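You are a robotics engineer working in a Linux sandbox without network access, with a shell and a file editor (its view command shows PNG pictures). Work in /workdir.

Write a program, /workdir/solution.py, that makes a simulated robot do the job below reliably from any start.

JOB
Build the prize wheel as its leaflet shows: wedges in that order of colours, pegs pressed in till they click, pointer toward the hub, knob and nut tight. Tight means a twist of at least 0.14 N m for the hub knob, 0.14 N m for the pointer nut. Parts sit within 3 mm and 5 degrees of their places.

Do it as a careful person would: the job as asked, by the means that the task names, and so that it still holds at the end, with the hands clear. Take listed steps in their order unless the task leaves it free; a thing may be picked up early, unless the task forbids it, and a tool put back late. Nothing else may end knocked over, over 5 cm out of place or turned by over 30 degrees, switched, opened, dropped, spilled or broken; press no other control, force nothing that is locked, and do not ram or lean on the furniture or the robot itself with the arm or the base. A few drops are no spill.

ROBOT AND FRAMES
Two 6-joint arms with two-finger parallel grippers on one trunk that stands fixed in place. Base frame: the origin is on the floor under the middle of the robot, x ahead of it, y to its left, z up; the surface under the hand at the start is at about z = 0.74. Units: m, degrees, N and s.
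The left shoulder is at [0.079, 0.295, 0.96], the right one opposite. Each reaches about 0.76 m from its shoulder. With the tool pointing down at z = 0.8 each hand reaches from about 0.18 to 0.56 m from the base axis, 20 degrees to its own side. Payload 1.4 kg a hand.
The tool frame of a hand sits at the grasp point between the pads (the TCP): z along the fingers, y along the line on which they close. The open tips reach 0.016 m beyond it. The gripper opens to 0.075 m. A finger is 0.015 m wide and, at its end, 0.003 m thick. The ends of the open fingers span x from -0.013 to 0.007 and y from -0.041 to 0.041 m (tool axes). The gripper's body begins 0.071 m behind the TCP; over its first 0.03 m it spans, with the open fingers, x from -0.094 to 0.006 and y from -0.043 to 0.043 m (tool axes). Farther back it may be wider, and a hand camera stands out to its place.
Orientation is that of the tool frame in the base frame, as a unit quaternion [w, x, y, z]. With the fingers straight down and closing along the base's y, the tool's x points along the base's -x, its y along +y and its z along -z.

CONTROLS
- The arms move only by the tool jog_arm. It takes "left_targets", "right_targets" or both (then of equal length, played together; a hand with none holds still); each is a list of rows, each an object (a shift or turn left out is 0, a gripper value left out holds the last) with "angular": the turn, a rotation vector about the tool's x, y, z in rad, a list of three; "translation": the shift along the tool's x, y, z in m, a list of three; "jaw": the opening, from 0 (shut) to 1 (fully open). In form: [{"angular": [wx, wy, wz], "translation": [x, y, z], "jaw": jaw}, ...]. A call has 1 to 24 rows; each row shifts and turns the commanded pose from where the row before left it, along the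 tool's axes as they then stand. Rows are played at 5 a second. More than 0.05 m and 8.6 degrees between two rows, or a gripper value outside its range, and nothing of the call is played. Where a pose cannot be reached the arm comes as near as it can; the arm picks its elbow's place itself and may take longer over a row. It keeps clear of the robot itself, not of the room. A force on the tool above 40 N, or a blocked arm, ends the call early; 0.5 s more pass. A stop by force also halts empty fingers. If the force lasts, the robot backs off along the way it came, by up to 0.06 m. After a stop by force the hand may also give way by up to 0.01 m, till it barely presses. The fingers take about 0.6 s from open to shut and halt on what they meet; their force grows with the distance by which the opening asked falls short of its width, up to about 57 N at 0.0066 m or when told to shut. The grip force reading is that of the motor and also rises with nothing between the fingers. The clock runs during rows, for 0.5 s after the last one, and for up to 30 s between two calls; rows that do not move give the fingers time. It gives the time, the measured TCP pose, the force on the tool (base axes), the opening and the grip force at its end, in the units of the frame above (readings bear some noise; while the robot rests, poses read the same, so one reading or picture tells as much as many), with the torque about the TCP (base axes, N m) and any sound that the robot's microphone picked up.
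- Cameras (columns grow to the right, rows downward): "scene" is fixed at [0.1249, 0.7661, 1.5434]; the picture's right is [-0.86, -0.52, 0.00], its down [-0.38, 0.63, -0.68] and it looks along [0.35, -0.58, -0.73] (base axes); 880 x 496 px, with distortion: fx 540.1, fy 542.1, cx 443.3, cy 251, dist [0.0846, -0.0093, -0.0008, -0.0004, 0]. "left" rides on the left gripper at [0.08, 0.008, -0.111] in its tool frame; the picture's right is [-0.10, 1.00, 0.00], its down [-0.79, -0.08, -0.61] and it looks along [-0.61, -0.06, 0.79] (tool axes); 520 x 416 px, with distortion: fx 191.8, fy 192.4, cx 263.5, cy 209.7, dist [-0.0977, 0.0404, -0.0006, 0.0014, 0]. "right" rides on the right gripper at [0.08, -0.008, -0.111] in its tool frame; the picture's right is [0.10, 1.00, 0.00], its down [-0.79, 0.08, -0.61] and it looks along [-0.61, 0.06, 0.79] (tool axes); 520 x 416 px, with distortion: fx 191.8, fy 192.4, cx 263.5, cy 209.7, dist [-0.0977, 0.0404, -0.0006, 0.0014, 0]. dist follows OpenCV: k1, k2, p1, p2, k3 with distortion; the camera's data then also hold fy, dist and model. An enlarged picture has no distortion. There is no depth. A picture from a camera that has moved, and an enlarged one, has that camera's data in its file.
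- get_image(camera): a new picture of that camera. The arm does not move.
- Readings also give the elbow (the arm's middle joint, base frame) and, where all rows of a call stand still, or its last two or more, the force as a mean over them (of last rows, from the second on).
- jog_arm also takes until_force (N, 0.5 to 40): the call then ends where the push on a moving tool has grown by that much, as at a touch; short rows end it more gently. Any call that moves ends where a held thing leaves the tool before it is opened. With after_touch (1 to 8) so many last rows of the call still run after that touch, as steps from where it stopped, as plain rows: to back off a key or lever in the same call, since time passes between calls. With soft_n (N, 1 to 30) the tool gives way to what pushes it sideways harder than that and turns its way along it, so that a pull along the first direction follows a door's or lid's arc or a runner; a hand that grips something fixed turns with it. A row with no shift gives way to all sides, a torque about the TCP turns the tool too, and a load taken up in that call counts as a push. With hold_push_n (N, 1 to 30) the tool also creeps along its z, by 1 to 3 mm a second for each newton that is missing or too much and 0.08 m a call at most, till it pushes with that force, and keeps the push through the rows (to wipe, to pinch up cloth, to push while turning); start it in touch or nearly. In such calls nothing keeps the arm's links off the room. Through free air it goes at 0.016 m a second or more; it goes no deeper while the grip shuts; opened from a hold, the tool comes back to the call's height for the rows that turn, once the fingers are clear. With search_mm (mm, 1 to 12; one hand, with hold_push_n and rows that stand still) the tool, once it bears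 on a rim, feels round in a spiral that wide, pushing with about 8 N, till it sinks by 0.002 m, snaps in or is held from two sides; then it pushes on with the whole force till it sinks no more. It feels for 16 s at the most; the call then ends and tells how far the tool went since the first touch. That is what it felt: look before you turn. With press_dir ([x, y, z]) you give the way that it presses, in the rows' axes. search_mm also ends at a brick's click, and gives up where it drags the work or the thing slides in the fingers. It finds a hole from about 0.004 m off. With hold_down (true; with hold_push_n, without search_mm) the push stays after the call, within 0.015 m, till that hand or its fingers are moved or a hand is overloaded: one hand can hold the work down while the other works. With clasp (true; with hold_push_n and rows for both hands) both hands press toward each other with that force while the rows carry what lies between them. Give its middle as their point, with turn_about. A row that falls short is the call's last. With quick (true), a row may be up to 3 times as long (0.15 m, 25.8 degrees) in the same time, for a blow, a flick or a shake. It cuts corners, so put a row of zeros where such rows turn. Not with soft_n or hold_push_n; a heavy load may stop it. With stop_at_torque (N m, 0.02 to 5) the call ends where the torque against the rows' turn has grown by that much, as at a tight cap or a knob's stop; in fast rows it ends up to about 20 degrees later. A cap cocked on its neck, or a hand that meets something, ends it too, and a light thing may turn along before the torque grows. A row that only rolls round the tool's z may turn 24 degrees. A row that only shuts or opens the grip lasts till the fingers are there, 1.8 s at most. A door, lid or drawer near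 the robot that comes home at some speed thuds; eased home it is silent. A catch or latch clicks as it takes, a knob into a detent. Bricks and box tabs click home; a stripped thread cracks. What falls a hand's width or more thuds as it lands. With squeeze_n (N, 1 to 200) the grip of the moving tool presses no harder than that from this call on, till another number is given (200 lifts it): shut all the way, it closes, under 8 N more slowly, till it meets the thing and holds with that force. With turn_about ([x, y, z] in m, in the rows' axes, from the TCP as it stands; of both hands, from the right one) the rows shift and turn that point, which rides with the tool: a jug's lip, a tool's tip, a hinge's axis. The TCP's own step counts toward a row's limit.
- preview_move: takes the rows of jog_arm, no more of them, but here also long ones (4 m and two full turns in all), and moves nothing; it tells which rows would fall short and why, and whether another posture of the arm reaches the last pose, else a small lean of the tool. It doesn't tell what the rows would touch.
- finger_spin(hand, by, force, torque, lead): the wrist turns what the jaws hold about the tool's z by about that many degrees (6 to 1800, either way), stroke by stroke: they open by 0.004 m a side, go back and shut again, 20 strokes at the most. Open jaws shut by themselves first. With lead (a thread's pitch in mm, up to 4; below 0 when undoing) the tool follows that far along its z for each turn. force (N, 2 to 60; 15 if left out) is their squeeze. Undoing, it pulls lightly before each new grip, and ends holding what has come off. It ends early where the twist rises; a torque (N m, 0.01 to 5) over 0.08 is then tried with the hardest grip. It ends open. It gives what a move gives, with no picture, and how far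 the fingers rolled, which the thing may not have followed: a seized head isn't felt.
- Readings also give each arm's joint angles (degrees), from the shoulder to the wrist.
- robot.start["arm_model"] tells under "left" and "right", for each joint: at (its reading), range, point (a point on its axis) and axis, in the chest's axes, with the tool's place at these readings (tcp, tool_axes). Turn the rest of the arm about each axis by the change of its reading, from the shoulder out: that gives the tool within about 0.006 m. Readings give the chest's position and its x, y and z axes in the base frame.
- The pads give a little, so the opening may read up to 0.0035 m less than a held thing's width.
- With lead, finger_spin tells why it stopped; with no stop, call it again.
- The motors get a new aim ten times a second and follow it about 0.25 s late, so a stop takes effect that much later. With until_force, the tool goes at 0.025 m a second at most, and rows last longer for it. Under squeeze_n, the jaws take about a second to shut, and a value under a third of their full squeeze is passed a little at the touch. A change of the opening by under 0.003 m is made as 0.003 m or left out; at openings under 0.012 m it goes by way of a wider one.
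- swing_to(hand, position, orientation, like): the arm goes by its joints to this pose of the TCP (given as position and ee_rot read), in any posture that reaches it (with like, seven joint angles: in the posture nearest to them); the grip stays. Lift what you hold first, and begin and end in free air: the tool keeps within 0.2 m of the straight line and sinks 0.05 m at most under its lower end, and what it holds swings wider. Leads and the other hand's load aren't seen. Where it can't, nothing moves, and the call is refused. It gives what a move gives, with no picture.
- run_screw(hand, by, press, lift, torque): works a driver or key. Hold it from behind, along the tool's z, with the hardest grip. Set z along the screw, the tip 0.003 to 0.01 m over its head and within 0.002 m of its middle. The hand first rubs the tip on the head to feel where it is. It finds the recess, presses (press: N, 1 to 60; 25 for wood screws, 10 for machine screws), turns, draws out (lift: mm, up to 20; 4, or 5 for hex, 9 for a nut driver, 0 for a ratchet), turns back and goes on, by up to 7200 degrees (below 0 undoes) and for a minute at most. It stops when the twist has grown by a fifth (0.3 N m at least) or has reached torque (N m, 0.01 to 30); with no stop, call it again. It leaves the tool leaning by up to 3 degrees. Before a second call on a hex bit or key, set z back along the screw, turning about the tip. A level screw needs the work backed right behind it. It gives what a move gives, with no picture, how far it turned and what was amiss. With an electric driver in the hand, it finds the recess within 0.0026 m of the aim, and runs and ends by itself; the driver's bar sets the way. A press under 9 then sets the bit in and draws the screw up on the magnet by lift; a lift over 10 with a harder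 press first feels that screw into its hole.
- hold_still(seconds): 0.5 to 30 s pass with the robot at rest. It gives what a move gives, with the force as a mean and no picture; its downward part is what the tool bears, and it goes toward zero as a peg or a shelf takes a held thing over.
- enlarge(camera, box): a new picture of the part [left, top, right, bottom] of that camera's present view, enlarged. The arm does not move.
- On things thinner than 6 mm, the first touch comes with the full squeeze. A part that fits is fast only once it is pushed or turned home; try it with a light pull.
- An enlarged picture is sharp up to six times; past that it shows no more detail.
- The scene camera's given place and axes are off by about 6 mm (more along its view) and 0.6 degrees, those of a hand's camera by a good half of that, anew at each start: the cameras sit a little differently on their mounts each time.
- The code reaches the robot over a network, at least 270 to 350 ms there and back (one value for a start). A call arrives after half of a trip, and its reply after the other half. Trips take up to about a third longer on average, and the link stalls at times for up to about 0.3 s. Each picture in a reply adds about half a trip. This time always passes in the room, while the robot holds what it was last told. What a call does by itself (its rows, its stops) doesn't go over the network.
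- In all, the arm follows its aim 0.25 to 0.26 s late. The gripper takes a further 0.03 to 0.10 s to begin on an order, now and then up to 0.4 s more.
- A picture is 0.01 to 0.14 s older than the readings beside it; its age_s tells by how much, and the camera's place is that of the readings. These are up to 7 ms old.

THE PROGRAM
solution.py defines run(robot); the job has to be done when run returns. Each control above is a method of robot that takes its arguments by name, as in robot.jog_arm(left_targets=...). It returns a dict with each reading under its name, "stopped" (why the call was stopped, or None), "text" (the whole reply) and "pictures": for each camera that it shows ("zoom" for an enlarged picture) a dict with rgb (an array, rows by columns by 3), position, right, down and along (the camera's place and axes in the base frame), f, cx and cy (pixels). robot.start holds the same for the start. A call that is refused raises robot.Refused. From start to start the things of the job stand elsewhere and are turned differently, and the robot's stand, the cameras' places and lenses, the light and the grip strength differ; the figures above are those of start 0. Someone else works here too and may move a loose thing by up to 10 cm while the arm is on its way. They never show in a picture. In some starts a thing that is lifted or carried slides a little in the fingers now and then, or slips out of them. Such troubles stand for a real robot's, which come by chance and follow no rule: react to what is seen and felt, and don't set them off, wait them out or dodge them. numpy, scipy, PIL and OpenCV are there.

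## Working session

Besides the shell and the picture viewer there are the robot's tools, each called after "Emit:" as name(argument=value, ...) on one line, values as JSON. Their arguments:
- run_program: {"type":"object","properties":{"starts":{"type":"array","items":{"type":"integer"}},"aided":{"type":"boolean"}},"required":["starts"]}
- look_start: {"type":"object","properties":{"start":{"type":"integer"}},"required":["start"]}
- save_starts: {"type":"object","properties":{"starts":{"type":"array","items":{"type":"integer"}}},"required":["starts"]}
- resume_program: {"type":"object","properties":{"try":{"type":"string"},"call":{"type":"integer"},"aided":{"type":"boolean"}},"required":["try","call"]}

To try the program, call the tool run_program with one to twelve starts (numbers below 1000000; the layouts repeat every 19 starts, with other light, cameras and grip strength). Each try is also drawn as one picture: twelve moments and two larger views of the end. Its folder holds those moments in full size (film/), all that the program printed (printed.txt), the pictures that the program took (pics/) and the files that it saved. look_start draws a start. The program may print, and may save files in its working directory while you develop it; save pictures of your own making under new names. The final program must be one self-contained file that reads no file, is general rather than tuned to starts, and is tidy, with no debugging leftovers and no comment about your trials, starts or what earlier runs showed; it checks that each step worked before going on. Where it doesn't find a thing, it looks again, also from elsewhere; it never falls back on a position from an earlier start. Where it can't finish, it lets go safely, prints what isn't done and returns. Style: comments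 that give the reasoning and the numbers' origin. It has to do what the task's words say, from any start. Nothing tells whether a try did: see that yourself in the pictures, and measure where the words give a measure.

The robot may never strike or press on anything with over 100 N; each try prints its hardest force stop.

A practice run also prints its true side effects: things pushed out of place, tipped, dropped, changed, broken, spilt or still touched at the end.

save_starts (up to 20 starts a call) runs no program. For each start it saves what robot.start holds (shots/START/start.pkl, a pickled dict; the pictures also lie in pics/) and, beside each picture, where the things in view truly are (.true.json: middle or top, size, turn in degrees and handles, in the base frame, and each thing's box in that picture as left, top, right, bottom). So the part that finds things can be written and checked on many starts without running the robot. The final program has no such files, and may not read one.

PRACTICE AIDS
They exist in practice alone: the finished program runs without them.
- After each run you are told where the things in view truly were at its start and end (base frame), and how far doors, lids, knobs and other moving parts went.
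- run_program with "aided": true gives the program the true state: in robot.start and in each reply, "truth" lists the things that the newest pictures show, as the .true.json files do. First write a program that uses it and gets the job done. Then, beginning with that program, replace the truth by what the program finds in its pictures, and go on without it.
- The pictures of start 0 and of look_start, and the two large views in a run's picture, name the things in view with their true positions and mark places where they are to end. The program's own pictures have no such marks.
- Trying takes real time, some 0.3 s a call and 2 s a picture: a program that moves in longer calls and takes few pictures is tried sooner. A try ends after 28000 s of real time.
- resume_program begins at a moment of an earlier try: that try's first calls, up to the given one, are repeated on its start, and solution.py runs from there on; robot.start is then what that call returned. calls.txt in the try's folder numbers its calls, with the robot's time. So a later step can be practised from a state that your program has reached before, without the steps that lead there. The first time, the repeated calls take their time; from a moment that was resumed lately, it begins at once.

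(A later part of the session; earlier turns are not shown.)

```bash
cd /workdir/dev; cat src/50_find.py src/55_bench.py src/60_plan.py
```

```text
# ---------------------------------------------------------------------------------------------
# Finding the parts: colours voted into a map of the table, then shapes fitted to the best views
# ---------------------------------------------------------------------------------------------

CELL = 2 * MM
MAP_CORNER, MAP_SIZE = np.array([0.16, -0.6]), (372, 652)    # all that either arm can reach
CELLS = MAP_CORNER + (np.moveaxis(np.indices(MAP_SIZE), 0, -1) + 0.5) * CELL

# Shades as logarithms of ratios to the table's own colour, which takes out exposure and colour
# cast: brightness, red over green, blue over green.
SHADES = {"table": [(0.1, 0, 0), (-0.1, 0, 0), (-0.38, -0.01, 0)],
          "other": [(0.12, 0.14, -0.08), (-0.3, 0.14, -0.08), (0.3, 0.25, -0.18)],
          "white": [(0.6, 0.11, -0.02), (0.35, 0.1, 0.02), (0.1, 0.1, 0.05)],
          "black": [(-1.05, 0.06, 0.05), (-0.55, 0.09, 0.05)],
          "navy": [(-0.1, -0.02, 0.3), (-0.75, -0.11, 0.4)],
          "red": [(0, 0.6, 0), (-0.5, 0.8, 0)],
          "orange": [(0.2, 0.42, -0.42), (-0.1, 0.55, -0.65)],
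          "yellow": [(0.25, 0.15, -0.5), (0, 0.24, -0.85), (-0.3, 0.25, -0.55)],
          "green": [(0.1, -0.32, -0.3), (-0.4, -0.5, -0.45)],
          "blue": [(0.22, -0.26, 0.32), (-0.3, -0.4, 0.42)],
          "purple": [(0.2, 0.28, 0.42), (-0.3, 0.42, 0.62)]}
COLOURS = list(SHADES)
UNSEEN = len(COLOURS)


def at_height(places, height):
    return np.concatenate([places[..., :2], np.broadcast_to(height, places.shape[:-1])[..., None]], -1)


def cell_of(points):
    index = np.floor((points[..., :2] - MAP_CORNER) / CELL).astype(int)
    return np.clip(index[..., 0], 0, MAP_SIZE[0] - 1), np.clip(index[..., 1], 0, MAP_SIZE[1] - 1)


def grown(image, margin):
    """Each cell takes the largest value within margin of it."""
    width = 2 * int(round(margin / CELL)) + 1
    disc = length(np.moveaxis(np.indices((width, width)) - width // 2, 0, -1)) <= width / 2 - 0.2
    return cv2.dilate(image.astype(np.float32), disc.astype(np.uint8)).astype(image.dtype)


def silhouette(picture, solids, pose):
    mask = np.zeros(picture.rgb.shape[:2], np.uint8)
    for solid in solids:
        pixels = np.clip(picture.project(carry(pose, solid.corners)), -5000, 5000)
        cv2.fillConvexPoly(mask, cv2.convexHull(np.rint(pixels).astype(np.int32)), 1)
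    return mask


def shades_of(picture):
    tone = np.log(cv2.GaussianBlur(picture.rgb.astype(np.float32), (0, 0), 0.6) + 12)
    return np.dstack([tone.mean(2), tone[..., 0] - tone[..., 1], tone[..., 2] - tone[..., 1]])


def table_shade(pictures):
    """The table's colour in one camera: most of the middle of the work area is bare table."""
    middle, seen = at_height(np.mgrid[0.4:0.65:0.01, -0.25:0.5:0.01].reshape(2, -1).T, 0.0), []
    for picture in pictures:
        pixels = picture.project(middle)
        columns, rows = pixels[picture.shows(pixels)].astype(int).T
        seen.append(shades_of(picture)[rows, columns])
    return np.median(np.vstack(seen), axis=0)


def colour_labels(picture):
    """The number of each pixel's colour; UNSEEN where the hand is in the way."""
    shade = shades_of(picture) - picture.arm.table_shade
    hand = cv2.dilate(silhouette(picture, picture.hand.solids, picture.tool), np.ones((7, 7))) > 0
    bare = (length(shade[..., 1:]) < 0.04) & ~hand
    if bare.mean() > 0.03:    # the exposure changes from picture to picture
        shade[..., 0] -= np.median(shade[bare, 0])
    weight = np.float32([0.3, 1, 1])    # light and shadow change the brightness most
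    shades = np.float32([s for colour in COLOURS for s in SHADES[colour]]) * weight
    number = np.repeat(np.arange(UNSEEN, dtype=np.uint8), [len(SHADES[colour]) for colour in COLOURS])
    return np.where(hand, UNSEEN, number[(2 * (shade * weight) @ shades.T - (shades ** 2).sum(1)).argmax(2)])


def colour_shares(pictures, height, blanked=()):
    """For each colour and cell, the share of the views that show that colour at this height.

    The blanked parts are left out of the pictures, with what they hide.
    """
    coarse = at_height(cv2.resize(CELLS, None, fx=0.25, fy=0.25, interpolation=cv2.INTER_AREA), height)
    votes, cells = np.zeros((UNSEEN + 1, *MAP_SIZE), np.float32), np.indices(MAP_SIZE)
    for picture in pictures:
        sight = coarse - place_of(picture.pose)
        ahead = unit(sight) @ picture.pose[:3, 2] > 0.3
        # Near and steep views count most: they are sharp, and little hides in them.
        weight = ahead * np.maximum(-unit(sight)[..., 2], 0) ** 2 / length(sight)
        fine = cv2.resize(np.dstack([picture.project(coarse), weight]).astype(np.float32), MAP_SIZE[::-1])
        blank = np.zeros(picture.labels.shape, np.uint8)
        for part in blanked:
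            blank |= silhouette(picture, part.shape.solids, part.pose)
        labels = np.where(cv2.dilate(blank, np.ones((5, 5))), UNSEEN, picture.labels)
        label = cv2.remap(labels, fine[..., 0], fine[..., 1], cv2.INTER_NEAREST, borderValue=UNSEEN)
        votes[label, cells[0], cells[1]] += fine[..., 2]
    return votes[:UNSEEN] / np.maximum(votes[:UNSEEN].sum(0), 1e-6)


def plan_of(shape, pose, corner=MAP_CORNER, size=MAP_SIZE):
    """Height of a shape over each cell, 0 beside it."""
    plan = np.zeros(size, np.float32)
    for corners in sorted((carry(pose, solid.corners) for solid in shape.solids), key=lambda c: c[:, 2].max()):
        outline = np.rint(((corners[:, 1::-1] - corner[::-1]) / CELL - 0.5) * 16).astype(np.int32)
        cv2.fillConvexPoly(plan, cv2.convexHull(outline), float(corners[:, 2].max()), shift=4)
    return plan


def likely_poses(share, inland, part, rest, floor, count):
    """The best matches of the part's plan in a map of its colour. inland: distance to the floor."""
    period = part.period if rest.upright else 360 * DEG
    yaws = np.arange(0, period, 10 * DEG) if period else [0.0]
    half = int(length(carry(rest.pose, part.shape.corners)[:, :2]).max() / CELL) + 5
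    stencils = []
    for yaw in yaws:
        plan = plan_of(part.shape, turn(2, yaw) @ rest.pose, np.full(2, -(half + 0.5) * CELL), (2 * half + 1,) * 2) > 0
        border = grown(plan, 7 * MM) & ~grown(plan, 2 * MM)
        stencils.append(np.float32(plan / plan.sum() - 1.2 * border / border.sum()))
    # What is printed on the leaflet has no bare table near it.
    allowed = inland < scipy.ndimage.distance_transform_edt(plan).max() * CELL + 12 * MM
    blobs, found = scipy.ndimage.label((share > 0.25) & allowed)[0], []
    padded = np.pad(share, 2 * half)
    for rows, columns in scipy.ndimage.find_objects(blobs):
        if share[rows, columns].sum() > 0.25 * plan.sum():
            window = padded[rows.start + half:rows.stop + 3 * half, columns.start + half:columns.stop + 3 * half]
            scores = np.array([cv2.matchTemplate(window, s, cv2.TM_CCORR) for s in stencils]) * allowed[rows, columns]
            for _ in range(count):
                k, *cell = np.unravel_index(scores.argmax(), scores.shape)
                place = CELLS[rows, columns][tuple(cell)]
                found.append((scores.max(), upright(np.r_[place, floor], yaws[k]) @ rest.pose))
                scores[:, apart(CELLS[rows, columns], place) < max(0.3 * part.shape.size, 12 * MM)] = 0
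    return [pose for score, pose in sorted(found, key=lambda find: -find[0])[:count] if score > 0.18]


def spread_of(lean, yaw, level, height):
    """Covariance of a pose from its uncertainties in degrees and millimetres."""
    return np.diag(np.r_[lean * DEG, lean * DEG, yaw * DEG, level * MM, level * MM, height * MM] ** 2)


def best_views(pictures, shape, pose, count):
    """The pictures that show most of the shape, from different sides."""
    points = carry(pose, shape.corners[::len(shape.corners) // 30 + 1])
    worth = []
    for picture in pictures:
        pixels = picture.project(points)
        columns, rows = pixels[picture.shows(pixels, 6)].astype(int).T
        share = (picture.labels[rows, columns] != UNSEEN).sum() / len(points)
        worth.append(share ** 3 * cv2.contourArea(cv2.convexHull(np.float32(np.clip(pixels, -999, 999)))) ** 0.25)
    sights, worth, chosen = unit(np.array([place_of(p.pose) for p in pictures]) - points.mean(0)), np.array(worth), []
    worth *= np.sqrt(np.maximum(sights[:, 2], 0))
    while len(chosen) < count and worth.max() > 0:
        chosen.append(worth.argmax())
        worth *= np.minimum(length(sights - sights[chosen[-1]]) / 0.5, 1) ** 0.5
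    return [pictures[k] for k in chosen]


def fit_to_views(pictures, shape, pose, spread, screens=()):
    """Pose and its covariance after a Kalman update by each picture, and their mean quality."""
    wobble, qualities = spread_of(0.1, 0.1, 0.6, 0.6), []    # of a calibrated camera
    for picture in pictures:
        seen = observe(picture, shape, pose, spread + wobble, [(picture.hand, picture.tool), *screens])
        qualities.append(seen.quality)
        if seen.quality > 0.3:
            gain = spread @ inverse(spread + wobble)
            left = inverse(seen.information + inverse(spread + wobble))
            pose = nudged(pose, gain @ difference(seen.pose, pose))
            spread = spread - gain @ (spread + wobble - left) @ gain.T
    return pose, spread, np.mean(qualities) if qualities else 0.0


def colour_fit(pictures, shape, pose, colour):
    """From 0 to 1: how far this colour fills the shape in the pictures, and ends at its outline."""
    counts = np.zeros((2, 2))
    for picture in pictures:
        mask = silhouette(picture, shape.coloured, pose)
        reach = int(2 * MM * picture.focal[0] / length(place_of(pose) - place_of(picture.pose))) + 1
        near, far = (cv2.dilate(mask, np.ones((3, 3)), iterations=k * reach) for k in (1, 2))
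        for count, zone in zip(counts, (mask > 0, far > near)):
            labels = picture.labels[zone]
            count += (labels == COLOURS.index(colour)).sum(), (labels != UNSEEN).sum()
    inside, outside = counts[:, 0] / np.maximum(counts[:, 1], 1)
    return np.sqrt(inside) * (1 - outside)


def is_taken(part, pose, others):
    """Whether the part would lie in another one, or so near one of its colour that it may be the same."""
    core = carry(pose, part.shape.corners.mean(0)[None])
    return any(other.shape.distance(carry(inverse(other.pose), core))[0] < (6 if other.colour == part.colour else 4) * MM
               for other in others)


class Plan:
    """The colours of what lies on a floor at this height, give or take doubt millimetres.

    shelf is a map of where there is such a floor; for the table, the pictures tell that.
    """

    def __init__(self, pictures, floor=0.0, doubt=2.0, shelf=None):
        self.pictures, self.floor, self.doubt = pictures, floor, doubt
        self.low, self.high = (colour_shares(pictures, floor + height) for height in (3 * MM, 10 * MM))
        self.inland = scipy.ndimage.distance_transform_edt(self.low[0] < 0.4 if shelf is None else ~shelf) * CELL

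    def candidates(self, part, count, known):
        """Where such a part may be, as (merit, pose, rest), best first."""
        shape, finds, colour = part.shape, [], COLOURS.index(part.colour)
        # In slanting views a part hides the table behind it; only its plan has its colour at both heights.
        share = self.high[colour] if shape is BEARING else np.minimum(self.low[colour], self.high[colour])
        for other in known:
            share = share * (plan_of(other.shape, other.pose) < self.floor + 3 * MM)
        spread = spread_of(5 if self.floor else 0.7, 20 if shape is DISC else 0.4 / max(shape.size, 0.05), 2.5, self.doubt)
        for rest in part.rests:
            if rest.hanging and self.floor != RACK_TOP:
                continue
            for pose in likely_poses(share, self.inland, part, rest, self.floor, count + 4):
                views = [] if is_taken(part, pose, known) else best_views(self.pictures, shape, pose, 3)
                if colour_fit(views, shape, pose, part.colour) > 0.35:
                    pose, _, quality = fit_to_views(views, shape, pose, spread, [(FLOOR, pose @ inverse(rest.pose))])
                    finds.append((quality * colour_fit(views, shape, pose, part.colour), pose, rest))
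        return sorted(finds, key=lambda find: -find[0])


def level(arms, pictures, parts):
    """Moves the frame so that the table is at z = 0, going by the parts that lie on it."""
    feet = np.array([place_of(part.footing) for part in parts if part.pose is not None])
    rows, weight = np.c_[np.ones(len(feet)), feet[:, :2] - [0.5, 0]], np.ones(len(feet))
    for _ in range(5):    # the last term: the robot's stand leans by a degree at most
        plane = np.linalg.solve(rows.T @ (rows * weight[:, None]) + np.diag([0, 1, 1]) * (MM / DEG) ** 2,
                                rows.T @ (weight * feet[:, 2]))
        weight = 1 / (1 + ((feet[:, 2] - rows @ plane) / (1.5 * MM)) ** 2)
    correction = shift(0.5) @ rigid([-plane[2], plane[1], 0], [0, 0, -plane[0]]) @ shift(-0.5)
    for arm in arms:
        arm.reseat(correction)
    for thing in pictures + [part for part in parts if part.pose is not None]:
        thing.pose = correction @ thing.pose
    for picture in pictures:
        picture.tool = correction @ picture.tool
# ---------------------------------------------------------------------------------------------
# What stands in the way, as heights over the table
# ---------------------------------------------------------------------------------------------

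def table_and_fixtures(pictures, parts):
    """Which cells are table, and how high the things on it are that do not belong to the kit."""
    shares = colour_shares(pictures, 0.0, parts)
    bare = scipy.ndimage.binary_opening(shares[0] > 0.5, iterations=2)
    blobs = scipy.ndimage.label(bare)[0]
    bare = blobs == np.bincount(blobs[bare]).argmax()
    # The top is a rectangle; its near edge gives the direction.
    columns = np.nonzero(bare.sum(0) > 25)[0]
    edge = CELLS[bare.argmax(0)[columns], columns]
    along_x, along_y = cv2.fitLine(np.float32(edge / MM), cv2.DIST_L1, 0, 0.01, 0.001)[:2, 0]
    depth, side = CELLS @ [1, -along_x / along_y], CELLS @ [along_x / along_y, 1]
    front = np.median(edge @ [1, -along_x / along_y])
    left, right = np.percentile(side[bare], [99.8, 0.2])
    inside = np.minimum(depth - front, np.minimum(left - side, side - right))
    # The rack hides some table behind it, but only its own plan is covered at the height of its top too.
    covered = np.minimum(shares[1:].sum(0), colour_shares(pictures, RACK_TOP, parts)[1:].sum(0))
    solid = scipy.ndimage.binary_opening((covered > 0.7) & (inside > 8 * MM), iterations=3)
    solid = scipy.ndimage.binary_closing(np.pad(solid, 9, "edge"), np.ones((3, 3)), iterations=5)[9:-9, 9:-9]
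    # The one wide thing within reach is the leaflet, which leans back by 37 degrees.
    wide = grown(np.uint8(scipy.ndimage.distance_transform_edt(solid) * CELL > 25 * MM), 50 * MM)
    run = np.cumsum(solid, 0)
    run = (run - np.maximum.accumulate(run * ~solid, 0)) * CELL
    heights = np.float32(solid * np.where(wide, np.minimum(6 * MM + 1.45 * run, 0.3), RACK_TOP + 1 * MM))
    heights[CELLS[..., 0] < 0.19] = 0.17    # the plate that carries the arms
    return inside, heights


def skin(solids, spacing):
    """Points spread over the surfaces of these solids."""
    points = []
    for solid in solids:
        ends = zip(solid.corners.min(0), solid.corners.max(0))
        grid = np.stack(np.meshgrid(*(np.arange(low, high, spacing) for low, high in ends)), -1).reshape(-1, 3)
        depth = solid.distance(grid)
        points += [solid.corners, along_lines(solid.edges[:, 0], solid.edges[:, 1], spacing)[0],
                   grid[(depth < 1e-6) & (depth > -spacing)]]
    points = np.vstack(points)
    return points[np.unique(np.rint(points / (0.6 * spacing)), axis=0, return_index=True)[1]]


@functools.lru_cache(maxsize=None)
def hand_skin(gap_mm):
    """Points on the hand, each with its rank: the farther from the tips, the more room it gets."""
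    solids = hand_shape(gap_mm).solids
    groups = skin(solids[:2], 3 * MM), skin(solids[2:8], 6 * MM), skin(solids[8:] + HAND_BACK, 12 * MM)
    return np.vstack(groups), np.repeat([0, 1, 2], list(map(len, groups)))


class Obstacles:
    """Whatever is clear of these heights can also go straight up."""

    # Room beside and under the hand, by ease and by rank. The last is for travelling, when the soft
    # wrist trails the other joints by up to 15 mm.
    ROOM = np.array([(2, 0.5), (4, 1.5), (8, 4.5), (14, 11), (25, 20)]) * MM
    LAYER = np.array([(0, 1, 2), (1, 2, 3), (4, 4, 4)])

    def __init__(self, fixtures, parts):
        self.heights = np.max([fixtures] + [plan_of(part.shape, part.pose) for part in parts], axis=0)
        self.layers = np.array([grown(self.heights, beside) + under for beside, under in self.ROOM])

    def clears(self, tools, gap, ease=0, load=None):
        """For each tool pose, whether the hand is clear. ease: 0 barely, 1 well, 2 for travelling."""
        points, rank = hand_skin(2 * round(gap / 2 / MM))
        if load is not None:
            points, rank = np.vstack([points, load]), np.r_[rank, np.zeros(len(load), int)]
        places = carry(tools, points)
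        return (places[..., 2] > self.layers[(self.LAYER[ease, rank], *cell_of(places))]).all(-1)
# ---------------------------------------------------------------------------------------------
# Choosing the arm, the grip and, where one grip will not do, a spot to put the part down between
# ---------------------------------------------------------------------------------------------

# The tool's pose and the part's width as the open fingers come down, and when they have closed.
Grip = collections.namedtuple("Grip", "approach span hold width")
Leg = collections.namedtuple("Leg", "cost part arm grip goal final")
NO_LEG = Leg(np.inf, None, None, None, None, False)
OPENINGS = np.array([9, 4]) * MM     # room beside each finger: as liked, and the least
REGRIP_COST, ROUGH_COST = 2.5, 2.5   # in the units of strain()
STROKE = turn(2, -np.linspace(0, 52, 9) * DEG)


def opened(width, room):
    return np.minimum(width + 2 * room, FULL_GAP)


def strain(arm, tools, rise=0.03):
    """How awkward it is to bring the tool down to each pose from this high; inf if impossible."""
    q = arm.chain.joints(tools)
    slack = np.minimum(arm.slack(q), arm.slack(arm.chain.joints(shift(z=rise) @ tools)) + 2 * DEG)
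    tilt = np.pi - lean_of(tools)
    cost = (0.4 * (tilt / (30 * DEG)) ** 2 + 3 * np.maximum(1 - slack / (16 * DEG), 0) ** 2
            + 0.15 * q[..., 5] ** 2 + 0.3 * q[..., 4] ** 2)
    for bad in arm.shunned:
        cost += 1.5 * np.exp(-(length(q - bad) / (25 * DEG)) ** 2)
    return np.where(slack > 3 * DEG, cost, np.inf)


def crowding(obstacles, tools, widths, wanted):
    """What the neighbours add to the cost of the wanted tool poses, with the fingers opened."""
    cost, widths = np.full(wanted.shape, np.inf), np.broadcast_to(widths, wanted.shape)
    for width in np.unique(widths[wanted]):
        these = wanted & (widths == width)
        _, first, back = np.unique(tools[these].round(4) + 0.0, axis=0, return_index=True, return_inverse=True)
        poses, extra = tools[these][first], np.full(len(first), np.inf)
        for price, room, ease in ((0, OPENINGS[0], 1), (0.7, OPENINGS[1], 1), (2, OPENINGS[1], 0)):
            left = np.nonzero(np.isinf(extra))[0]
            for batch in np.array_split(left, len(left) // 200 + 1):
                extra[batch[obstacles.clears(poses[batch], opened(width, room), ease)]] = price
        cost[these] = extra[back]
    return cost


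def grip_costs(arms, obstacles, grips, poses, rise=0.03):
    """By arm, pose of the part and grip. Without obstacles, only the reach counts."""
    tools = poses[:, None] @ grips.tools
    cost = np.array([strain(arm, tools, rise) for arm in arms])
    if obstacles is not None:
        cost += crowding(obstacles, tools, grips.widths, np.isfinite(cost).any(0))
    return cost


def stroke_costs(arms, obstacles, grips, poses, rise=0.03):
    """Like grip_costs, for turning the part clockwise from straight above. An elbow that is nearly
    straight would drag the stand about with the least error."""
    costs = [grip_costs(arms, obstacles, grips, poses @ step, rise) for step in STROKE[[0, 4, -1]]]
    tools = poses[:, None] @ grips.tools
    bend = np.array([arm.chain.joints(poses[:, None] @ STROKE[[0, -1], None, None] @ grips.tools)[..., 2].min(0)
                     - arm.chain.crook for arm in arms])
    stiff = 8 * np.maximum(1 - bend / (65 * DEG), 0) ** 2
    return np.where(lean_of(tools) > 179 * DEG, np.max(costs, axis=0) + stiff, np.inf)


def cheapest(costs):
    return np.unravel_index(costs.argmin(), costs.shape)


def best_of(legs):
    return min(legs, key=lambda leg: leg.cost, default=NO_LEG)


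def free_spots(arms, room, part, lie):
    """Poses on the table where the part could lie like this, with their costs. room: map of the free radius."""
    lies = turn(2, np.arange(0, 360, 20 if part.period or not part.rest.upright else 360) * DEG) @ lie
    places, points = at_height(CELLS[::5, ::5][room[::5, ::5] > 14 * MM], 0.0), skin(part.shape.solids, 14 * MM)
    spare = np.transpose([room[cell_of(places[:, None] + carry(lie, points))].min(1) for lie in lies])
    cost = np.where(spare > 7 * MM, 2 * np.maximum(1 - spare / 0.045, 0) ** 2, np.inf)
    cost += 1.5 * apart(places, place_of(part.pose))[:, None]
    # Some spots are for the left hand's reach, some for the right's, some for both.
    far, keep = np.array([np.maximum(apart(places, arm.chain.base) - 0.45, 0) for arm in arms]), np.zeros(len(places), bool)
    for beyond in (far[0], far[1], far.max(0)):
        rank = cost.min(1) + 12 * beyond
        for _ in range(14):
            keep[rank.argmin()] = True
            rank[apart(places, places[rank.argmin()]) < 25 * MM] = np.inf
    place, lie = np.nonzero(keep[:, None] & np.isfinite(cost))
    return upright(places[place]) @ lies[lie], cost[place, lie]


def by_way_of_spot(arms, around, obstacles, spots, part, rough, finish, limit):
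    """The cheapest move, below this limit, to a spot from which the part can go on.

    around and obstacles are what is in the way where it is taken and where it is put down.
    """
    rest, (poses, prices) = part.rest, spots
    reaching, holding = (rest.rough, rest.squared) if rough else (rest.firm, rest.firm)
    start = grip_costs(arms, around, reaching, part.pose[None]) + REGRIP_COST + rough * ROUGH_COST
    usable = np.nonzero(np.isfinite(start).any((0, 1)))[0]
    if start.min() + finish.min() >= limit:
        return NO_LEG
    start, held = start[..., usable], Grips(holding.tools[usable], holding.widths[usable])

    def costs(obstacles, these):
        down, up = start + grip_costs(arms, obstacles, held, poses[these]), grip_costs(arms, obstacles, rest.firm, poses[these])
        # If need be, it is put down once more on the way.
        onward = np.minimum((up + finish).min((0, 2)), up.min((0, 2)) + finish.min() + 3 * REGRIP_COST)
        return down + (onward + prices[these])[:, None]

    best, bounds = NO_LEG, costs(None, slice(None)).min((0, 2))
    for tried, k in enumerate(np.argsort(bounds)):
        if bounds[k] >= min(best.cost, limit) - 0.002 * tried:
            break
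        total = costs(obstacles, [k])
        if total.min() < min(best.cost, limit):
            side, _, grip = cheapest(total)
            best = Leg(total.min(), part, arms[side], grip_of(reaching, holding, usable[grip]), poses[k], False)
    return best


def grip_of(reaching, holding, k):
    return Grip(reaching.tools[k], reaching.widths[k], holding.tools[k], holding.widths[k])
```

```bash
cd /workdir/dev; cat src/62_model.py
```

```text
# ---------------------------------------------------------------------------------------------
# The state of the work
# ---------------------------------------------------------------------------------------------

# The leaflet's steps, in their order.
STEPS = [["stand"], ["bearing"], ["disc"], [colour + " wedge" for colour in WEDGE_COLOURS],
         [f"peg {k + 1}" for k in range(6)], ["collar"], ["knob"], ["post"], ["pointer"], ["nut"]]
HOLE_RADIUS = 62 * MM
SPINS = turn(2, np.arange(0, 360, 15) * DEG)
# Where each part sits on the stand, and how far above that it slips onto its shaft or into its hole.
SEATS = {"bearing": (0, 20.8, 63.7), "disc": (0, 32.8, 51.7), "collar": (0, 64.8, 19.7), "knob": (0, 74.8, 9.7),
         "post": (ROD_X, 20.3, 79.7), "pointer": (ROD_X, 80.3, 19.7), "nut": (ROD_X, 90.3, 9.7)}
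WEDGE_SEAT, WEDGE_ENTRY, PEG_SEAT, PEG_ENTRY = 12 * MM, 12 * MM, 3 * MM, 21 * MM    # over the disc's underside
PEG_PROUD = 8.5 * MM    # a peg drops only until its tip meets the narrow hole in the disc


class Bench:
    """Where everything is believed to be."""

    def __init__(self, arms):
        self.arms, self.parts = arms, kit()
        self.stand, self.disc = self.parts["stand"], self.parts["disc"]
        self.inside = self.fixtures = None
        self.floor = 0.0

    def placed(self, but=()):
        return [part for part in self.parts.values() if part.pose is not None and part not in but]

    def lost(self):
        return [part for part in self.parts.values() if part.pose is None]

    def due(self):
        """The parts that are left of the first step that is not done."""
        return next(filter(None, ([self.parts[name] for name in step if not self.parts[name].done] for step in STEPS)), [])

    def obstacles(self, but=()):
        return Obstacles(self.fixtures, self.placed(but))

    def room(self, obstacles):
        """For each cell, how far it is to the next thing or to the table's edge."""
        free = scipy.ndimage.distance_transform_edt(obstacles.heights == 0) * CELL
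        return np.minimum(free, self.inside - 10 * MM)

    def shelf(self, height):
        """The cells within reach where a part or the rack has a top about this high."""
        tops = [plan_of(part.shape, part.pose) for part in self.placed()]
        tops.append(RACK_TOP * np.isclose(self.fixtures, RACK_TOP + 1 * MM))
        near = np.min([apart(CELLS, arm.chain.base) for arm in self.arms], axis=0) < 0.7
        return near & (np.abs(np.array(tops) - height) < 2.5 * MM).any(0)

    def wheel(self):
        return [part for part in self.placed() if part.fitted and part.shape in (DISC, WEDGE, PEG)]

    def assembly(self):
        return [self.stand] + [part for part in self.placed([self.stand]) if part.fitted]

    def height_of(self, part):
        """Of the stand, or of the disc on it, as first measured from many sides."""
        return self.floor + (SEATS["disc"][1] * MM if part is self.disc else 0.0)

    def move_together(self, parts, pose):
        """Puts the first of these parts at pose, and the others with it."""
        change = pose @ inverse(parts[0].pose)
        for part in parts:
            part.pose = change @ part.pose

    def fixed(self):
        return [part for part in self.assembly() if part not in self.wheel()]

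    def move_on_axle(self, parts, pose):
        """The wheel and the stand turn each by itself, but share the axle."""
        self.move_together(parts, pose)
        for group in (self.wheel(), self.fixed()):
            if group and group[0] is not parts[0]:
                self.move_together(group, shift(*(place_of(pose) - place_of(group[0].pose))[:2]) @ group[0].pose)

    def seats(self, part):
        """The poses in which the part is where it belongs, and its way down to them."""
        if part.shape is WEDGE:
            first = next((other for other in self.wheel() if other.shape is WEDGE), None)
            if first is None:
                return self.free_holes(WEDGE) @ shift(z=WEDGE_SEAT), WEDGE_ENTRY
            onward = WEDGE_COLOURS.index(part.colour) - WEDGE_COLOURS.index(first.colour)
            slot = np.rint(yaw_of(inverse(self.disc.pose) @ first.pose) / (60 * DEG)) + onward
            return (self.disc.pose @ turn(2, slot * 60 * DEG) @ shift(HOLE_RADIUS, 0, WEDGE_SEAT))[None], WEDGE_ENTRY
        if part.shape is PEG:
            return (self.free_holes(PEG)[:, None] @ shift(z=PEG_SEAT) @ SPINS).reshape(-1, 4, 4), PEG_ENTRY
        x, z, entry = np.array(SEATS[part.name]) * MM
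        # The pointer's tip is on its -x, where the hub is; the disc may have any turn.
        return self.stand.pose @ shift(x, 0, z) @ (SPINS[:1] if part.shape is POINTER else SPINS), entry

    def seat_under(self, part):
        """Of a wedge or peg that is on the wheel."""
        slot = np.rint(np.arctan2(*place_of(inverse(self.disc.pose) @ part.pose)[1::-1]) / (60 * DEG))
        seat = self.disc.pose @ turn(2, slot * 60 * DEG) @ shift(HOLE_RADIUS)
        if part.shape is WEDGE:
            return seat @ shift(z=WEDGE_SEAT)
        return seat @ shift(z=PEG_SEAT) @ turn(2, yaw_of(inverse(seat) @ part.pose))

    def free_holes(self, shape):
        holes = self.disc.pose @ turn(2, np.arange(6) * 60 * DEG) @ shift(HOLE_RADIUS)
        filled = [place_of(part.pose) for part in self.wheel() if part.shape is shape]
        return np.array([hole for hole in holes if all(apart(place_of(hole), f) > 0.02 for f in filled)])

    def pick_cost(self, part, obstacles):
        firm, rough = (grip_costs(self.arms, obstacles, grips, part.pose[None]).min()
                       for grips in (part.rest.firm, part.rest.rough))
        return min(firm, rough + ROUGH_COST)

    def seat_costs(self, part, obstacles):
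        """The grip_costs of getting the part into each of its seats."""
        goals, entry = self.seats(part)
        if part.shape in (KNOB, NUT):
            return stroke_costs(self.arms, obstacles, part.rest.firm, goals, entry + 0.02)
        if part.shape is PEG:
            pressing = grip_costs(self.arms, obstacles, PEG_HEAD, goals[::len(SPINS)]).min((0, 2))
            return (grip_costs(self.arms, obstacles, part.rest.firm, shift(z=PEG_PROUD + 1 * MM) @ goals, 0.03)
                    + 0.5 * np.repeat(pressing, len(SPINS))[:, None])
        return grip_costs(self.arms, obstacles, part.rest.firm, goals, entry + 0.02)

    def detour(self, part, finish, reserved=0.0, limit=np.inf):
        """A move to a spot on the table. finish: the costs, by arm and firm grip, of what is to follow."""
        if part.rest.hanging:    # it would not stand on the table
            return NO_LEG
        around, obstacles = self.obstacles([part]), Obstacles(np.maximum(self.fixtures, reserved), self.placed([part]))
        spots, best = free_spots(self.arms, self.room(obstacles), part, part.rest.pose), NO_LEG
        for rough in (False, True):
            best = best_of([best, by_way_of_spot(self.arms, around, obstacles, spots, part, rough,
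                                                 finish.min(1, keepdims=True), min(best.cost, limit))])
        return best

    def plan(self, parts):
        """The next move that brings one of these parts nearer to its seat."""
        legs, costs = [], []
        for part in parts:
            obstacles, firm = self.obstacles([part]), part.rest.firm
            start = grip_costs(self.arms, obstacles, firm, part.pose[None])
            toppled = part.shape in (KNOB, NUT) and not part.rest.upright
            if toppled:
                goals, prices = free_spots(self.arms, self.room(obstacles), part, RIGHTED)
                finish = grip_costs(self.arms, obstacles, firm, goals) + prices[:, None]
            else:
                goals, finish = self.seats(part)[0], self.seat_costs(part, obstacles)
            side, goal, grip = cheapest(start + finish)
            legs.append(Leg((start + finish).min(), part, self.arms[side], grip_of(firm, firm, grip), goals[goal], not toppled))
            costs.append((start.min() + finish.min() + REGRIP_COST, finish))
        for part, (bound, finish) in zip(parts, costs):
            limit = best_of(legs).cost
            if np.isfinite(finish.min()) and (bound < limit or limit > finish.min() + REGRIP_COST + ROUGH_COST):
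                legs.append(self.detour(part, finish, limit=limit))
        return best_of(legs)

    def handier_turn(self, part):
        """The turn of the wheel that makes an awkward seat on it easy to get at; else 0."""
        home, angles, costs = self.disc.pose, np.array(sorted(range(-150, 181, 30), key=abs)) * DEG, []
        for angle in angles:
            price = bool(angle) * (1.2 + abs(angle) / np.pi)
            if price < min(costs, default=np.inf) - 1:
                self.move_together(self.wheel(), home @ turn(2, angle))
                costs.append(self.seat_costs(part, self.obstacles([part])).min() + price)
        self.move_together(self.wheel(), home)
        note('turn costs', np.array(costs))  # dev
        return angles[np.argmin(costs)]

    def choose_site(self, stuck):
        """A pose for the stand where knob and nut can be turned from straight above, the table it
        needs on the way and there, and the parts that lie on that; the stuck ones have to stay."""
        home, loose = self.stand.pose, self.placed([self.stand])
        edge = carry(home, along_lines(*np.array([mirrored(STAND_PLATE, 0), np.roll(mirrored(STAND_PLATE, 0), 1, 0)]) * MM,
                                       4 * MM)[0])
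        moves = at_height(np.mgrid[-0.24:0.01:0.01, -0.12:0.125:0.01].reshape(2, -1).T, 0.0)
        sites = upright(moves) @ home
        cost = np.zeros(len(sites))
        for name in ("knob", "nut"):
            x, z, _ = np.array(SEATS[name]) * MM
            cost += stroke_costs(self.arms, None, TURNING, sites @ shift(x, 0, z)).min((0, 2))
        cost += 8 * np.maximum(np.max([apart(place_of(sites), arm.chain.base) for arm in self.arms], 0) - 0.5, 0)
        swept = edge + moves[:, None, None] * np.linspace(0, 1, 25)[:, None, None]
        cost[(grown(self.fixtures, 6 * MM)[cell_of(swept[:, 2:])] > 0).any((1, 2))] = np.inf
        cost[self.inside[cell_of(swept[:, -1])].min(1) < 6 * MM] = np.inf
        in_way = []
        for part in loose:
            away = scipy.ndimage.distance_transform_edt(plan_of(part.shape, part.pose) == 0) * CELL
            near = away[cell_of(swept)].min(2)
            in_way.append((near[:, 2:].min(1) < 7 * MM) | (near[:, -1] < 14 * MM)
                          | (away[cell_of(place_of(sites))] < 0.09))
            cost[in_way[-1]] += np.inf if part in stuck else 0.3 + 5 * part.shape.size
        k = cost.argmin()
        if np.isinf(cost[k]):
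            raise Trouble("there is no place for the stand within reach")
        # The way there and the finished wheel are kept free.
        reserved = np.max([plan_of(STAND, upright(moves[k] * share) @ home) for share in np.linspace(0, 1, 9)], 0)
        reserved = np.maximum(np.minimum(reserved, 0.02), plan_of(FINISHED, sites[k]))
        blocking = [part for part, blocks in zip(loose, in_way) if blocks[k]]
        for part in loose:    # what the wheel would shut in has to go too
            if part not in blocking + stuck:
                others = self.placed([part, self.stand, self.disc, *blocking])
                wheel = plan_of(STAND if part.shape in (BEARING, DISC) else FINISHED, sites[k])
                then = self.pick_cost(part, Obstacles(np.maximum(self.fixtures, wheel), others))
                if then > 3 and then > self.pick_cost(part, Obstacles(self.fixtures, others)) + 2:
                    blocking.append(part)
        return sites[k], reserved, blocking

    def plan_aside(self, part, site, reserved):
        """A move that gets the part out of the way, to where it is handy for the stand at this site."""
        # What matters of its seat is about where it is and which way up.
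        goals = site @ shift(ROD_X * MM * (part.name in ("post", "pointer", "nut")), 0, 0.06) @ SPINS
        finish = grip_costs(self.arms, None, part.rest.firm, goals[:1] if part.shape is POINTER else goals)
        return self.detour(part, np.minimum(finish, 12), reserved)

    def plan_access(self, part, site, reserved):
        """A move that takes a neighbour away from where the hand has to be to take this part."""
        loose, grips = self.placed([part, *self.assembly()]), part.rest.rough
        costs = grip_costs(self.arms, self.obstacles([part, *loose]), grips, part.pose[None]).min((0, 1))
        usable = np.nonzero(np.isfinite(costs))[0]
        tools, widths = part.pose @ grips.tools[usable], grips.widths[usable]
        blocks = np.array([crowding(Obstacles(0 * self.fixtures, [other]), tools, widths, usable >= 0) == np.inf
                           for other in loose]).reshape(len(loose), len(usable))
        for k in np.argsort(costs[usable] + 5 * blocks.sum(0))[:6]:
            hand = Shape(hand_shape(round(opened(widths[k], OPENINGS[0]) / MM)).solids + HAND_BACK)
            lane = np.maximum(reserved, np.minimum(plan_of(hand, tools[k]), 1 * MM))
            leg = best_of(self.plan_aside(other, site, lane) for other in itertools.compress(loose, blocks[:, k]))
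            if leg.part:
                return leg
        return NO_LEG
```

```bash
cd /workdir/dev; cat src/70_hands.py
```

```text
# ---------------------------------------------------------------------------------------------
# Looking, taking and putting
# ---------------------------------------------------------------------------------------------

HOVER = 45 * MM     # over a grip: near enough for a sharp look, and the open fingers hide nothing
SQUEEZE = 35        # N
# A held part: its pose in tool axes, the gap, the arm's trim without it, and where it came from.
Load = collections.namedtuple("Load", "part pose width trim origin")


def flattened(pose, height):
    return upright(at_height(place_of(pose), height), yaw_of(pose))


def box_around(point, size):
    return point + size * np.array(list(itertools.product((-1, 1), repeat=3)))


class Hands:
    """Moves one arm at a time, while the other waits at its side."""

    def __init__(self, robot):
        self.arms = [Arm(robot, side) for side in SIDES]
        self.bench = Bench(self.arms)
        self.arm, self.load = self.arms[0], None
        self.shaken = False    # whether the hand is still where a mishap left it
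        self.unsure = False    # whether the assembly has to be looked over before the work goes on

    def park(self):
        self.travel(self.arm.berth, FULL_GAP)

    def use(self, arm):
        if arm is not self.arm:
            self.park()
            self.arm = arm

    def travel(self, goal, gap=None):
        """Straight up as far as needed, across by the joints, and straight down to the goal."""
        arm, obstacles = self.arm, self.bench.obstacles()
        load = self.load and carry(self.load.pose, skin(self.load.part.shape.solids, 8 * MM))
        for ease, floor in itertools.product((2, 1, 0), np.arange(0.04, 0.27, 0.02)):
            ends = [shift(z=max(floor - pose[2, 3], 0)) @ pose for pose in (arm.pose, goal)]
            up = arm.line(arm.pose, ends[0], 30 * MM)
            down = arm.line(goal, ends[1], 30 * MM)[::-1]
            across = arm.chain.pose(np.vstack([up[-1], arm.chain.steps(up[-1], down[0], 15 * MM)]))
            if obstacles.clears(across, max(arm.gap, gap or 0), ease, load).all():
                break
        else:
            raise Trouble("the hand has no free way")
        note('travel', arm.side, 'ease', ease, 'floor', floor, level=1 + (ease == 2))  # dev
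        arm.sweep([*up, *down, arm.chain.joints(goal)], gap)
        arm.settle(goal, 10 * MM)

    def look_round(self, point, size, count=3):
        """Pictures of a place from several sides, as steep as the arm allows."""
        self.use(min(self.arms, key=lambda arm: apart(arm.chain.base, point) - 0.1 * (arm is self.arm)))
        arm, pictures = self.arm, []
        sides, slants = np.mgrid[-60:61:20, 5:66:10].reshape(2, -1) * DEG
        heading = np.arctan2(*(point - arm.chain.base)[1::-1])
        # The fingers hide the middle of the view; it is free 15 degrees off the tool's axis.
        sight = np.array([-np.sin(15 * DEG), 0, np.cos(15 * DEG)])
        tools = (hand_pose(point, heading + sides, slants - 15 * DEG)
                 @ shift(*(-max(0.24, 2.2 * size) * sight - place_of(arm.mount()))))
        tools = np.vstack([shift(z=rise) @ tools for rise in (0.0, 0.04)])
        worth = np.exp(-strain(arm, tools, 0.0)) * self.bench.obstacles().clears(tools, FULL_GAP, 2)
        while len(pictures) < count and worth.max() > 0:
            tool = tools[worth.argmax()]
            self.travel(tool, FULL_GAP)
            pictures.append(arm.picture(point + size * np.array([[1, 0, 0], [-1, 0, 0], [0, 1, 0], [0, -1, 0]])))
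            eyes = place_of(tools @ arm.mount())
            worth *= np.minimum(length(eyes - place_of(tool @ arm.mount())) / 0.15, 1) ** 2
        return pictures

    def screens(self, picture, but=()):
        """What may stand between the camera and the thing looked at."""
        things = [(part.shape, part.pose) for part in self.bench.placed(but)]
        things = [thing for thing in things if apart(place_of(thing[1]), place_of(picture.pose)) < 0.35]
        if self.load and self.load.part not in but:
            things.append((self.load.part.shape, picture.tool @ self.load.pose))
        return [(picture.hand, picture.tool)] + things

    def spot(self, part, spread):
        """A close look at a part. Returns where it is seen, and how sure it is that this is the part."""
        picture = self.arm.picture(box_around(carry(part.pose, part.shape.corners).mean(0), 0.3 * part.shape.size + 6 * MM))
        screens = self.screens(picture, [part]) + [(FLOOR, part.footing)] * (not part.fitted)
        seen = observe(picture, part.shape, part.pose, spread, screens)
        # Seen at a glancing angle, colours pale; sharp edges then make up for that.
        merit = seen.quality * max(colour_fit([picture], part.shape, seen.pose, part.colour), 0.5)
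        show(picture, 'spot ' + part.name, part.shape, part.pose, seen, merit)  # dev
        return seen.pose, merit

    def sight(self, parts, point, size, yaw):
        """A look round this point at parts of the assembly that move as one; yaw is their doubt in degrees."""
        bench = self.bench
        picture = self.arm.picture(box_around(point, size))
        pose, shape = flattened(parts[0].pose, bench.height_of(parts[0])), joined(parts)
        seen = observe(picture, shape, pose, spread_of(0.25, yaw, 2, 0.6), self.screens(picture, parts))
        show(picture, 'sight ' + parts[0].name, shape, parts[0].pose, seen, 0)  # dev
        if seen.quality < 0.28:
            raise Trouble(f"the {parts[0].name} is not where it was")
        bench.move_on_axle(parts, seen.pose)

    def opening(self, tool, width, part):
        """How wide the fingers may open round the part, with the tool there."""
        wide, narrow = opened(width, OPENINGS)
        return wide if self.bench.obstacles([part]).clears(tool, wide, 1) else narrow

    def reach_for(self, part, tool, gap):
        """Down from above until the open fingers are round the part."""
        arm = self.arm
        top = carry(part.pose, part.shape.corners)[:, 2].max()
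        tips = carry(tool, hand_shape(0).corners)[:, 2].min()
        over = shift(z=np.clip(top - tips + 5 * MM, 0, HOVER)) @ tool
        arm.glide(over, 12 * MM, jaw=gap)
        arm.settle(over, 1.5 * MM)
        arm.glide(tool, 5 * MM)
        note('reach', part.name, (place_of(arm.pose) - place_of(tool)) / MM)  # dev
        if length(place_of(arm.pose) - place_of(tool)) > 2.2 * MM:
            arm.settle(tool, 1.5 * MM)
        if length(place_of(arm.pose) - place_of(tool)) > 4 * MM:
            raise Trouble(f"the fingers did not get round the {part.name}")

    def close_on(self, part, width, squeeze=SQUEEZE):
        self.arm.grip(0.0, squeeze)
        note('gap', self.arm.gap / MM, 'of', width / MM, level=1 + (squeeze < 20))  # dev
        # The pads give by up to 3.5 mm.
        if not -4.5 * MM < self.arm.gap - width < 2 * MM:
            raise Trouble(f"the fingers did not close on the {part.name}")

    def take(self, part, grip):
        arm, gap = self.arm, self.opening(part.pose @ grip.approach, grip.span, part)
        self.travel(shift(z=HOVER) @ part.pose @ grip.approach, gap)
        pose, merit = self.spot(part, spread_of(0.5, 0.3 / max(part.shape.size, 0.05), 2.5, 0.8))
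        if merit < 0.3:
            part.lose()
            raise Trouble(f"the {part.name} is not where it was")
        part.lay(pose)
        if arm.slack(arm.chain.joints(part.pose @ grip.approach)) < 2 * DEG:
            raise Trouble(f"the {part.name} lies too far off for this grip")
        self.reach_for(part, part.pose @ grip.approach, gap)
        self.close_on(part, grip.width)
        # The fingers have centred the part between them and turned it square to them.
        part.pose = part.pose @ grip.approach @ inverse(grip.hold)
        held = inverse(arm.pose) @ part.pose
        held = shift(y=inverse(grip.hold)[1, 3] - held[1, 3]) @ held
        self.load, part.pose = Load(part, held, arm.gap, arm.trim, part.pose), None

    def check_load(self):
        """Looks how the part sits in the fingers."""
        arm, (part, held, width, *_) = self.arm, self.load
        if arm.gap < width - 4 * MM:
            raise Trouble(f"the {part.name} slipped out of the fingers")
        picture = arm.picture(carry(arm.pose @ held, 1.15 * part.shape.corners - 0.15 * part.shape.corners.mean(0)))
        # Between the pads it can slide and swing, but hardly move along their closing line.
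        axes = np.kron(np.eye(2), picture.tool[:3, :3])
        firm, loose = (axes @ np.diag(np.r_[np.multiply(turns, DEG), np.multiply(shifts, MM)] ** 2) @ axes.T
                       for turns, shifts in (((1, 2, 2), (0.8, 0.8, 0.8)), ((2, 7, 4), (3.5, 1.2, 3.5))))
        hand = [(picture.hand, picture.tool)]
        seen = observe(picture, part.shape, picture.tool @ held, firm, hand)
        show(picture, 'held ' + part.name, part.shape, picture.tool @ held, seen, 0)  # dev
        for _ in range(3):
            other = observe(picture, part.shape, seen.pose, loose, hand)
            if other.quality < seen.quality + 0.05:
                break
            seen = other
            show(picture, 'SLID ' + part.name, part.shape, picture.tool @ held, seen, 0)  # dev
        if seen.quality < 0.4:
            raise Trouble(f"the {part.name} has shifted in the fingers")
        self.load = self.load._replace(pose=inverse(picture.tool) @ seen.pose)
        arm.tip = place_of(self.load.pose)
        note('  change in tool axes', difference(self.load.pose, held)[:3] / DEG, difference(self.load.pose, held)[3:] / MM, 'gap', arm.gap / MM)  # dev

    def height_over(self, goal):
        """How far the held part still is above this pose."""
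        return (self.arm.pose @ self.load.pose)[2, 3] - goal[2, 3]

    def lower(self, goal, most=6):
        """Down to the goal in steps so short that the soft arm cannot push hard; where the part
        sticks, with up to so many newtons more. Returns the height that is left."""
        arm, tool, push = self.arm, goal @ inverse(self.load.pose), 0.0
        left = self.height_over(goal)
        while push <= most and left > 1.2 * MM:
            before = left
            arm.glide(shift(z=max(before - 16 * MM, -0.5 * MM * most)) @ tool, 5 * MM, push)
            left = self.height_over(goal)
            note('lower', before / MM, '->', left / MM, 'push', push, (place_of(arm.pose @ self.load.pose) - place_of(goal))[:2] / MM, arm.force[2])  # dev
            if before - left < min(5 * MM, 0.5 * before):
                push += 3
        return left

    def let_go(self, pose):
        """Leaves the held part at this pose and draws the hand up."""
        arm, load = self.arm, self.load
        self.load, load.part.pose, arm.tip, arm.trim = None, pose, np.zeros(3), load.trim
        arm.grip(self.opening(arm.pose, load.width + 2 * MM, load.part))
        arm.glide(shift(z=HOVER) @ arm.pose)

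    def put_down(self, goal):
        self.travel(shift(z=20 * MM) @ goal @ inverse(self.load.pose))
        self.check_load()
        self.lower(goal)
        part = self.load.part
        self.let_go(shift(*(place_of(self.arm.pose @ self.load.pose) - place_of(goal))[:2]) @ goal)
        part.rest = max(part.rests, key=lambda rest: rest.pose[2, :3] @ goal[2, :3])
        part.pose = flattened(part.footing, 0.0) @ part.rest.pose

    def withdraw(self):
        """After a mishap the hand rises clear, and what it still holds goes back where it came from."""
        arm, load = self.arm, self.load
        arm.send([arm.aim(arm.joints)] * 3)    # time for the fingers to shut, if they are empty
        if load and arm.gap < load.width - 4 * MM:
            load.part.lose(place_of(arm.pose))
            self.load, arm.trim = None, load.trim
        if not self.load:
            arm.tip = np.zeros(3)
            arm.grip(arm.gap + 8 * MM)
        arm.glide(shift(z=HOVER) @ arm.pose)
        if self.load:
            self.travel(shift(z=30 * MM) @ load.origin @ inverse(load.pose))
            self.lower(load.origin, 3)
            self.let_go(load.origin)
        self.shaken = False

    def slide(self, parts, handle, hold, width, path):
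        """Leads the first of these parts through these poses, with the tool at hold in its axes."""
        arm, part = self.arm, parts[0]
        gap = opened(width, OPENINGS[1] if part.fitted else OPENINGS[0])
        self.reach_for(handle, part.pose @ hold, gap)
        self.close_on(handle, width)
        held = inverse(arm.pose) @ part.pose
        for pose in path:
            arm.glide(pose @ hold, 8 * MM)
        # The drag bends the soft arm; so much farther it has to aim.
        arm.glide(nudged(pose @ hold, difference(pose @ hold, arm.pose)), 5 * MM)
        note('slid', difference(arm.pose @ held, path[-1]) * 1000)  # dev
        self.bench.move_on_axle(parts, flattened(arm.pose @ held, part.pose[2, 3]))
        arm.grip(gap)
        arm.glide(shift(z=HOVER + 0.01) @ arm.pose)

    def shoulder_line(self, tool):
        """Joint angles at this pose, and the turn of the shoulder alone that lowers the load by a metre.

        However the shoulder jerks, the load then keeps to a known arc, and is not pushed aside.
        """
        q = self.arm.chain.joints(tool)
        return q, np.eye(6)[1] / -self.arm.chain.jacobian(q, place_of(tool @ self.load.pose))[5, 1]

    def probe(self, goal, entry, enough):
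        """Tries to slip the held part onto its shaft or into its hole, which begins entry above the goal."""
        arm = self.arm
        q, per_metre = self.shoulder_line(shift(z=entry - 1 * MM) @ goal @ inverse(self.load.pose))
        start = arm.chain.pose(q - 7 * MM * per_metre)
        arm.glide(start)
        arm.settle(start, 0.8 * MM, -arm.chain.jacobian(q, place_of(start @ self.load.pose))[3:] @ per_metre)
        start = arm.spare_heading(arm.chain.joints(start)[None])[0]
        # Friction takes up to 11 mm of the command; what is left pushes with 7 N at the most.
        for depths in ((8, 10, 12, 14, 16), (18, 19), (21, 22), (24, 25), (27, 28)):
            arm.send([arm.aim(start + depth * MM * per_metre) for depth in depths])
            sunk = entry - self.height_over(goal)
            note('probe sunk', sunk / MM, (place_of(arm.pose @ self.load.pose) - place_of(goal))[:2] / MM, arm.force)  # dev
            if sunk > 4 * MM:
                break
        return sunk > enough

    def comes_up(self):
        """Whether the held part follows a pull of some 3 N, which is half the weight of the stand."""
        arm, height = self.arm, self.arm.pose[2, 3]
        q, per_metre = self.shoulder_line(arm.pose)
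        arm.send([arm.aim(q - rise * MM * per_metre) for rise in (0, 4, 7, 9, 11, 13, 13)])
        note('pull rise', (arm.pose[2, 3] - height) / MM, arm.force)  # dev
        return arm.pose[2, 3] - height > 3.5 * MM
```

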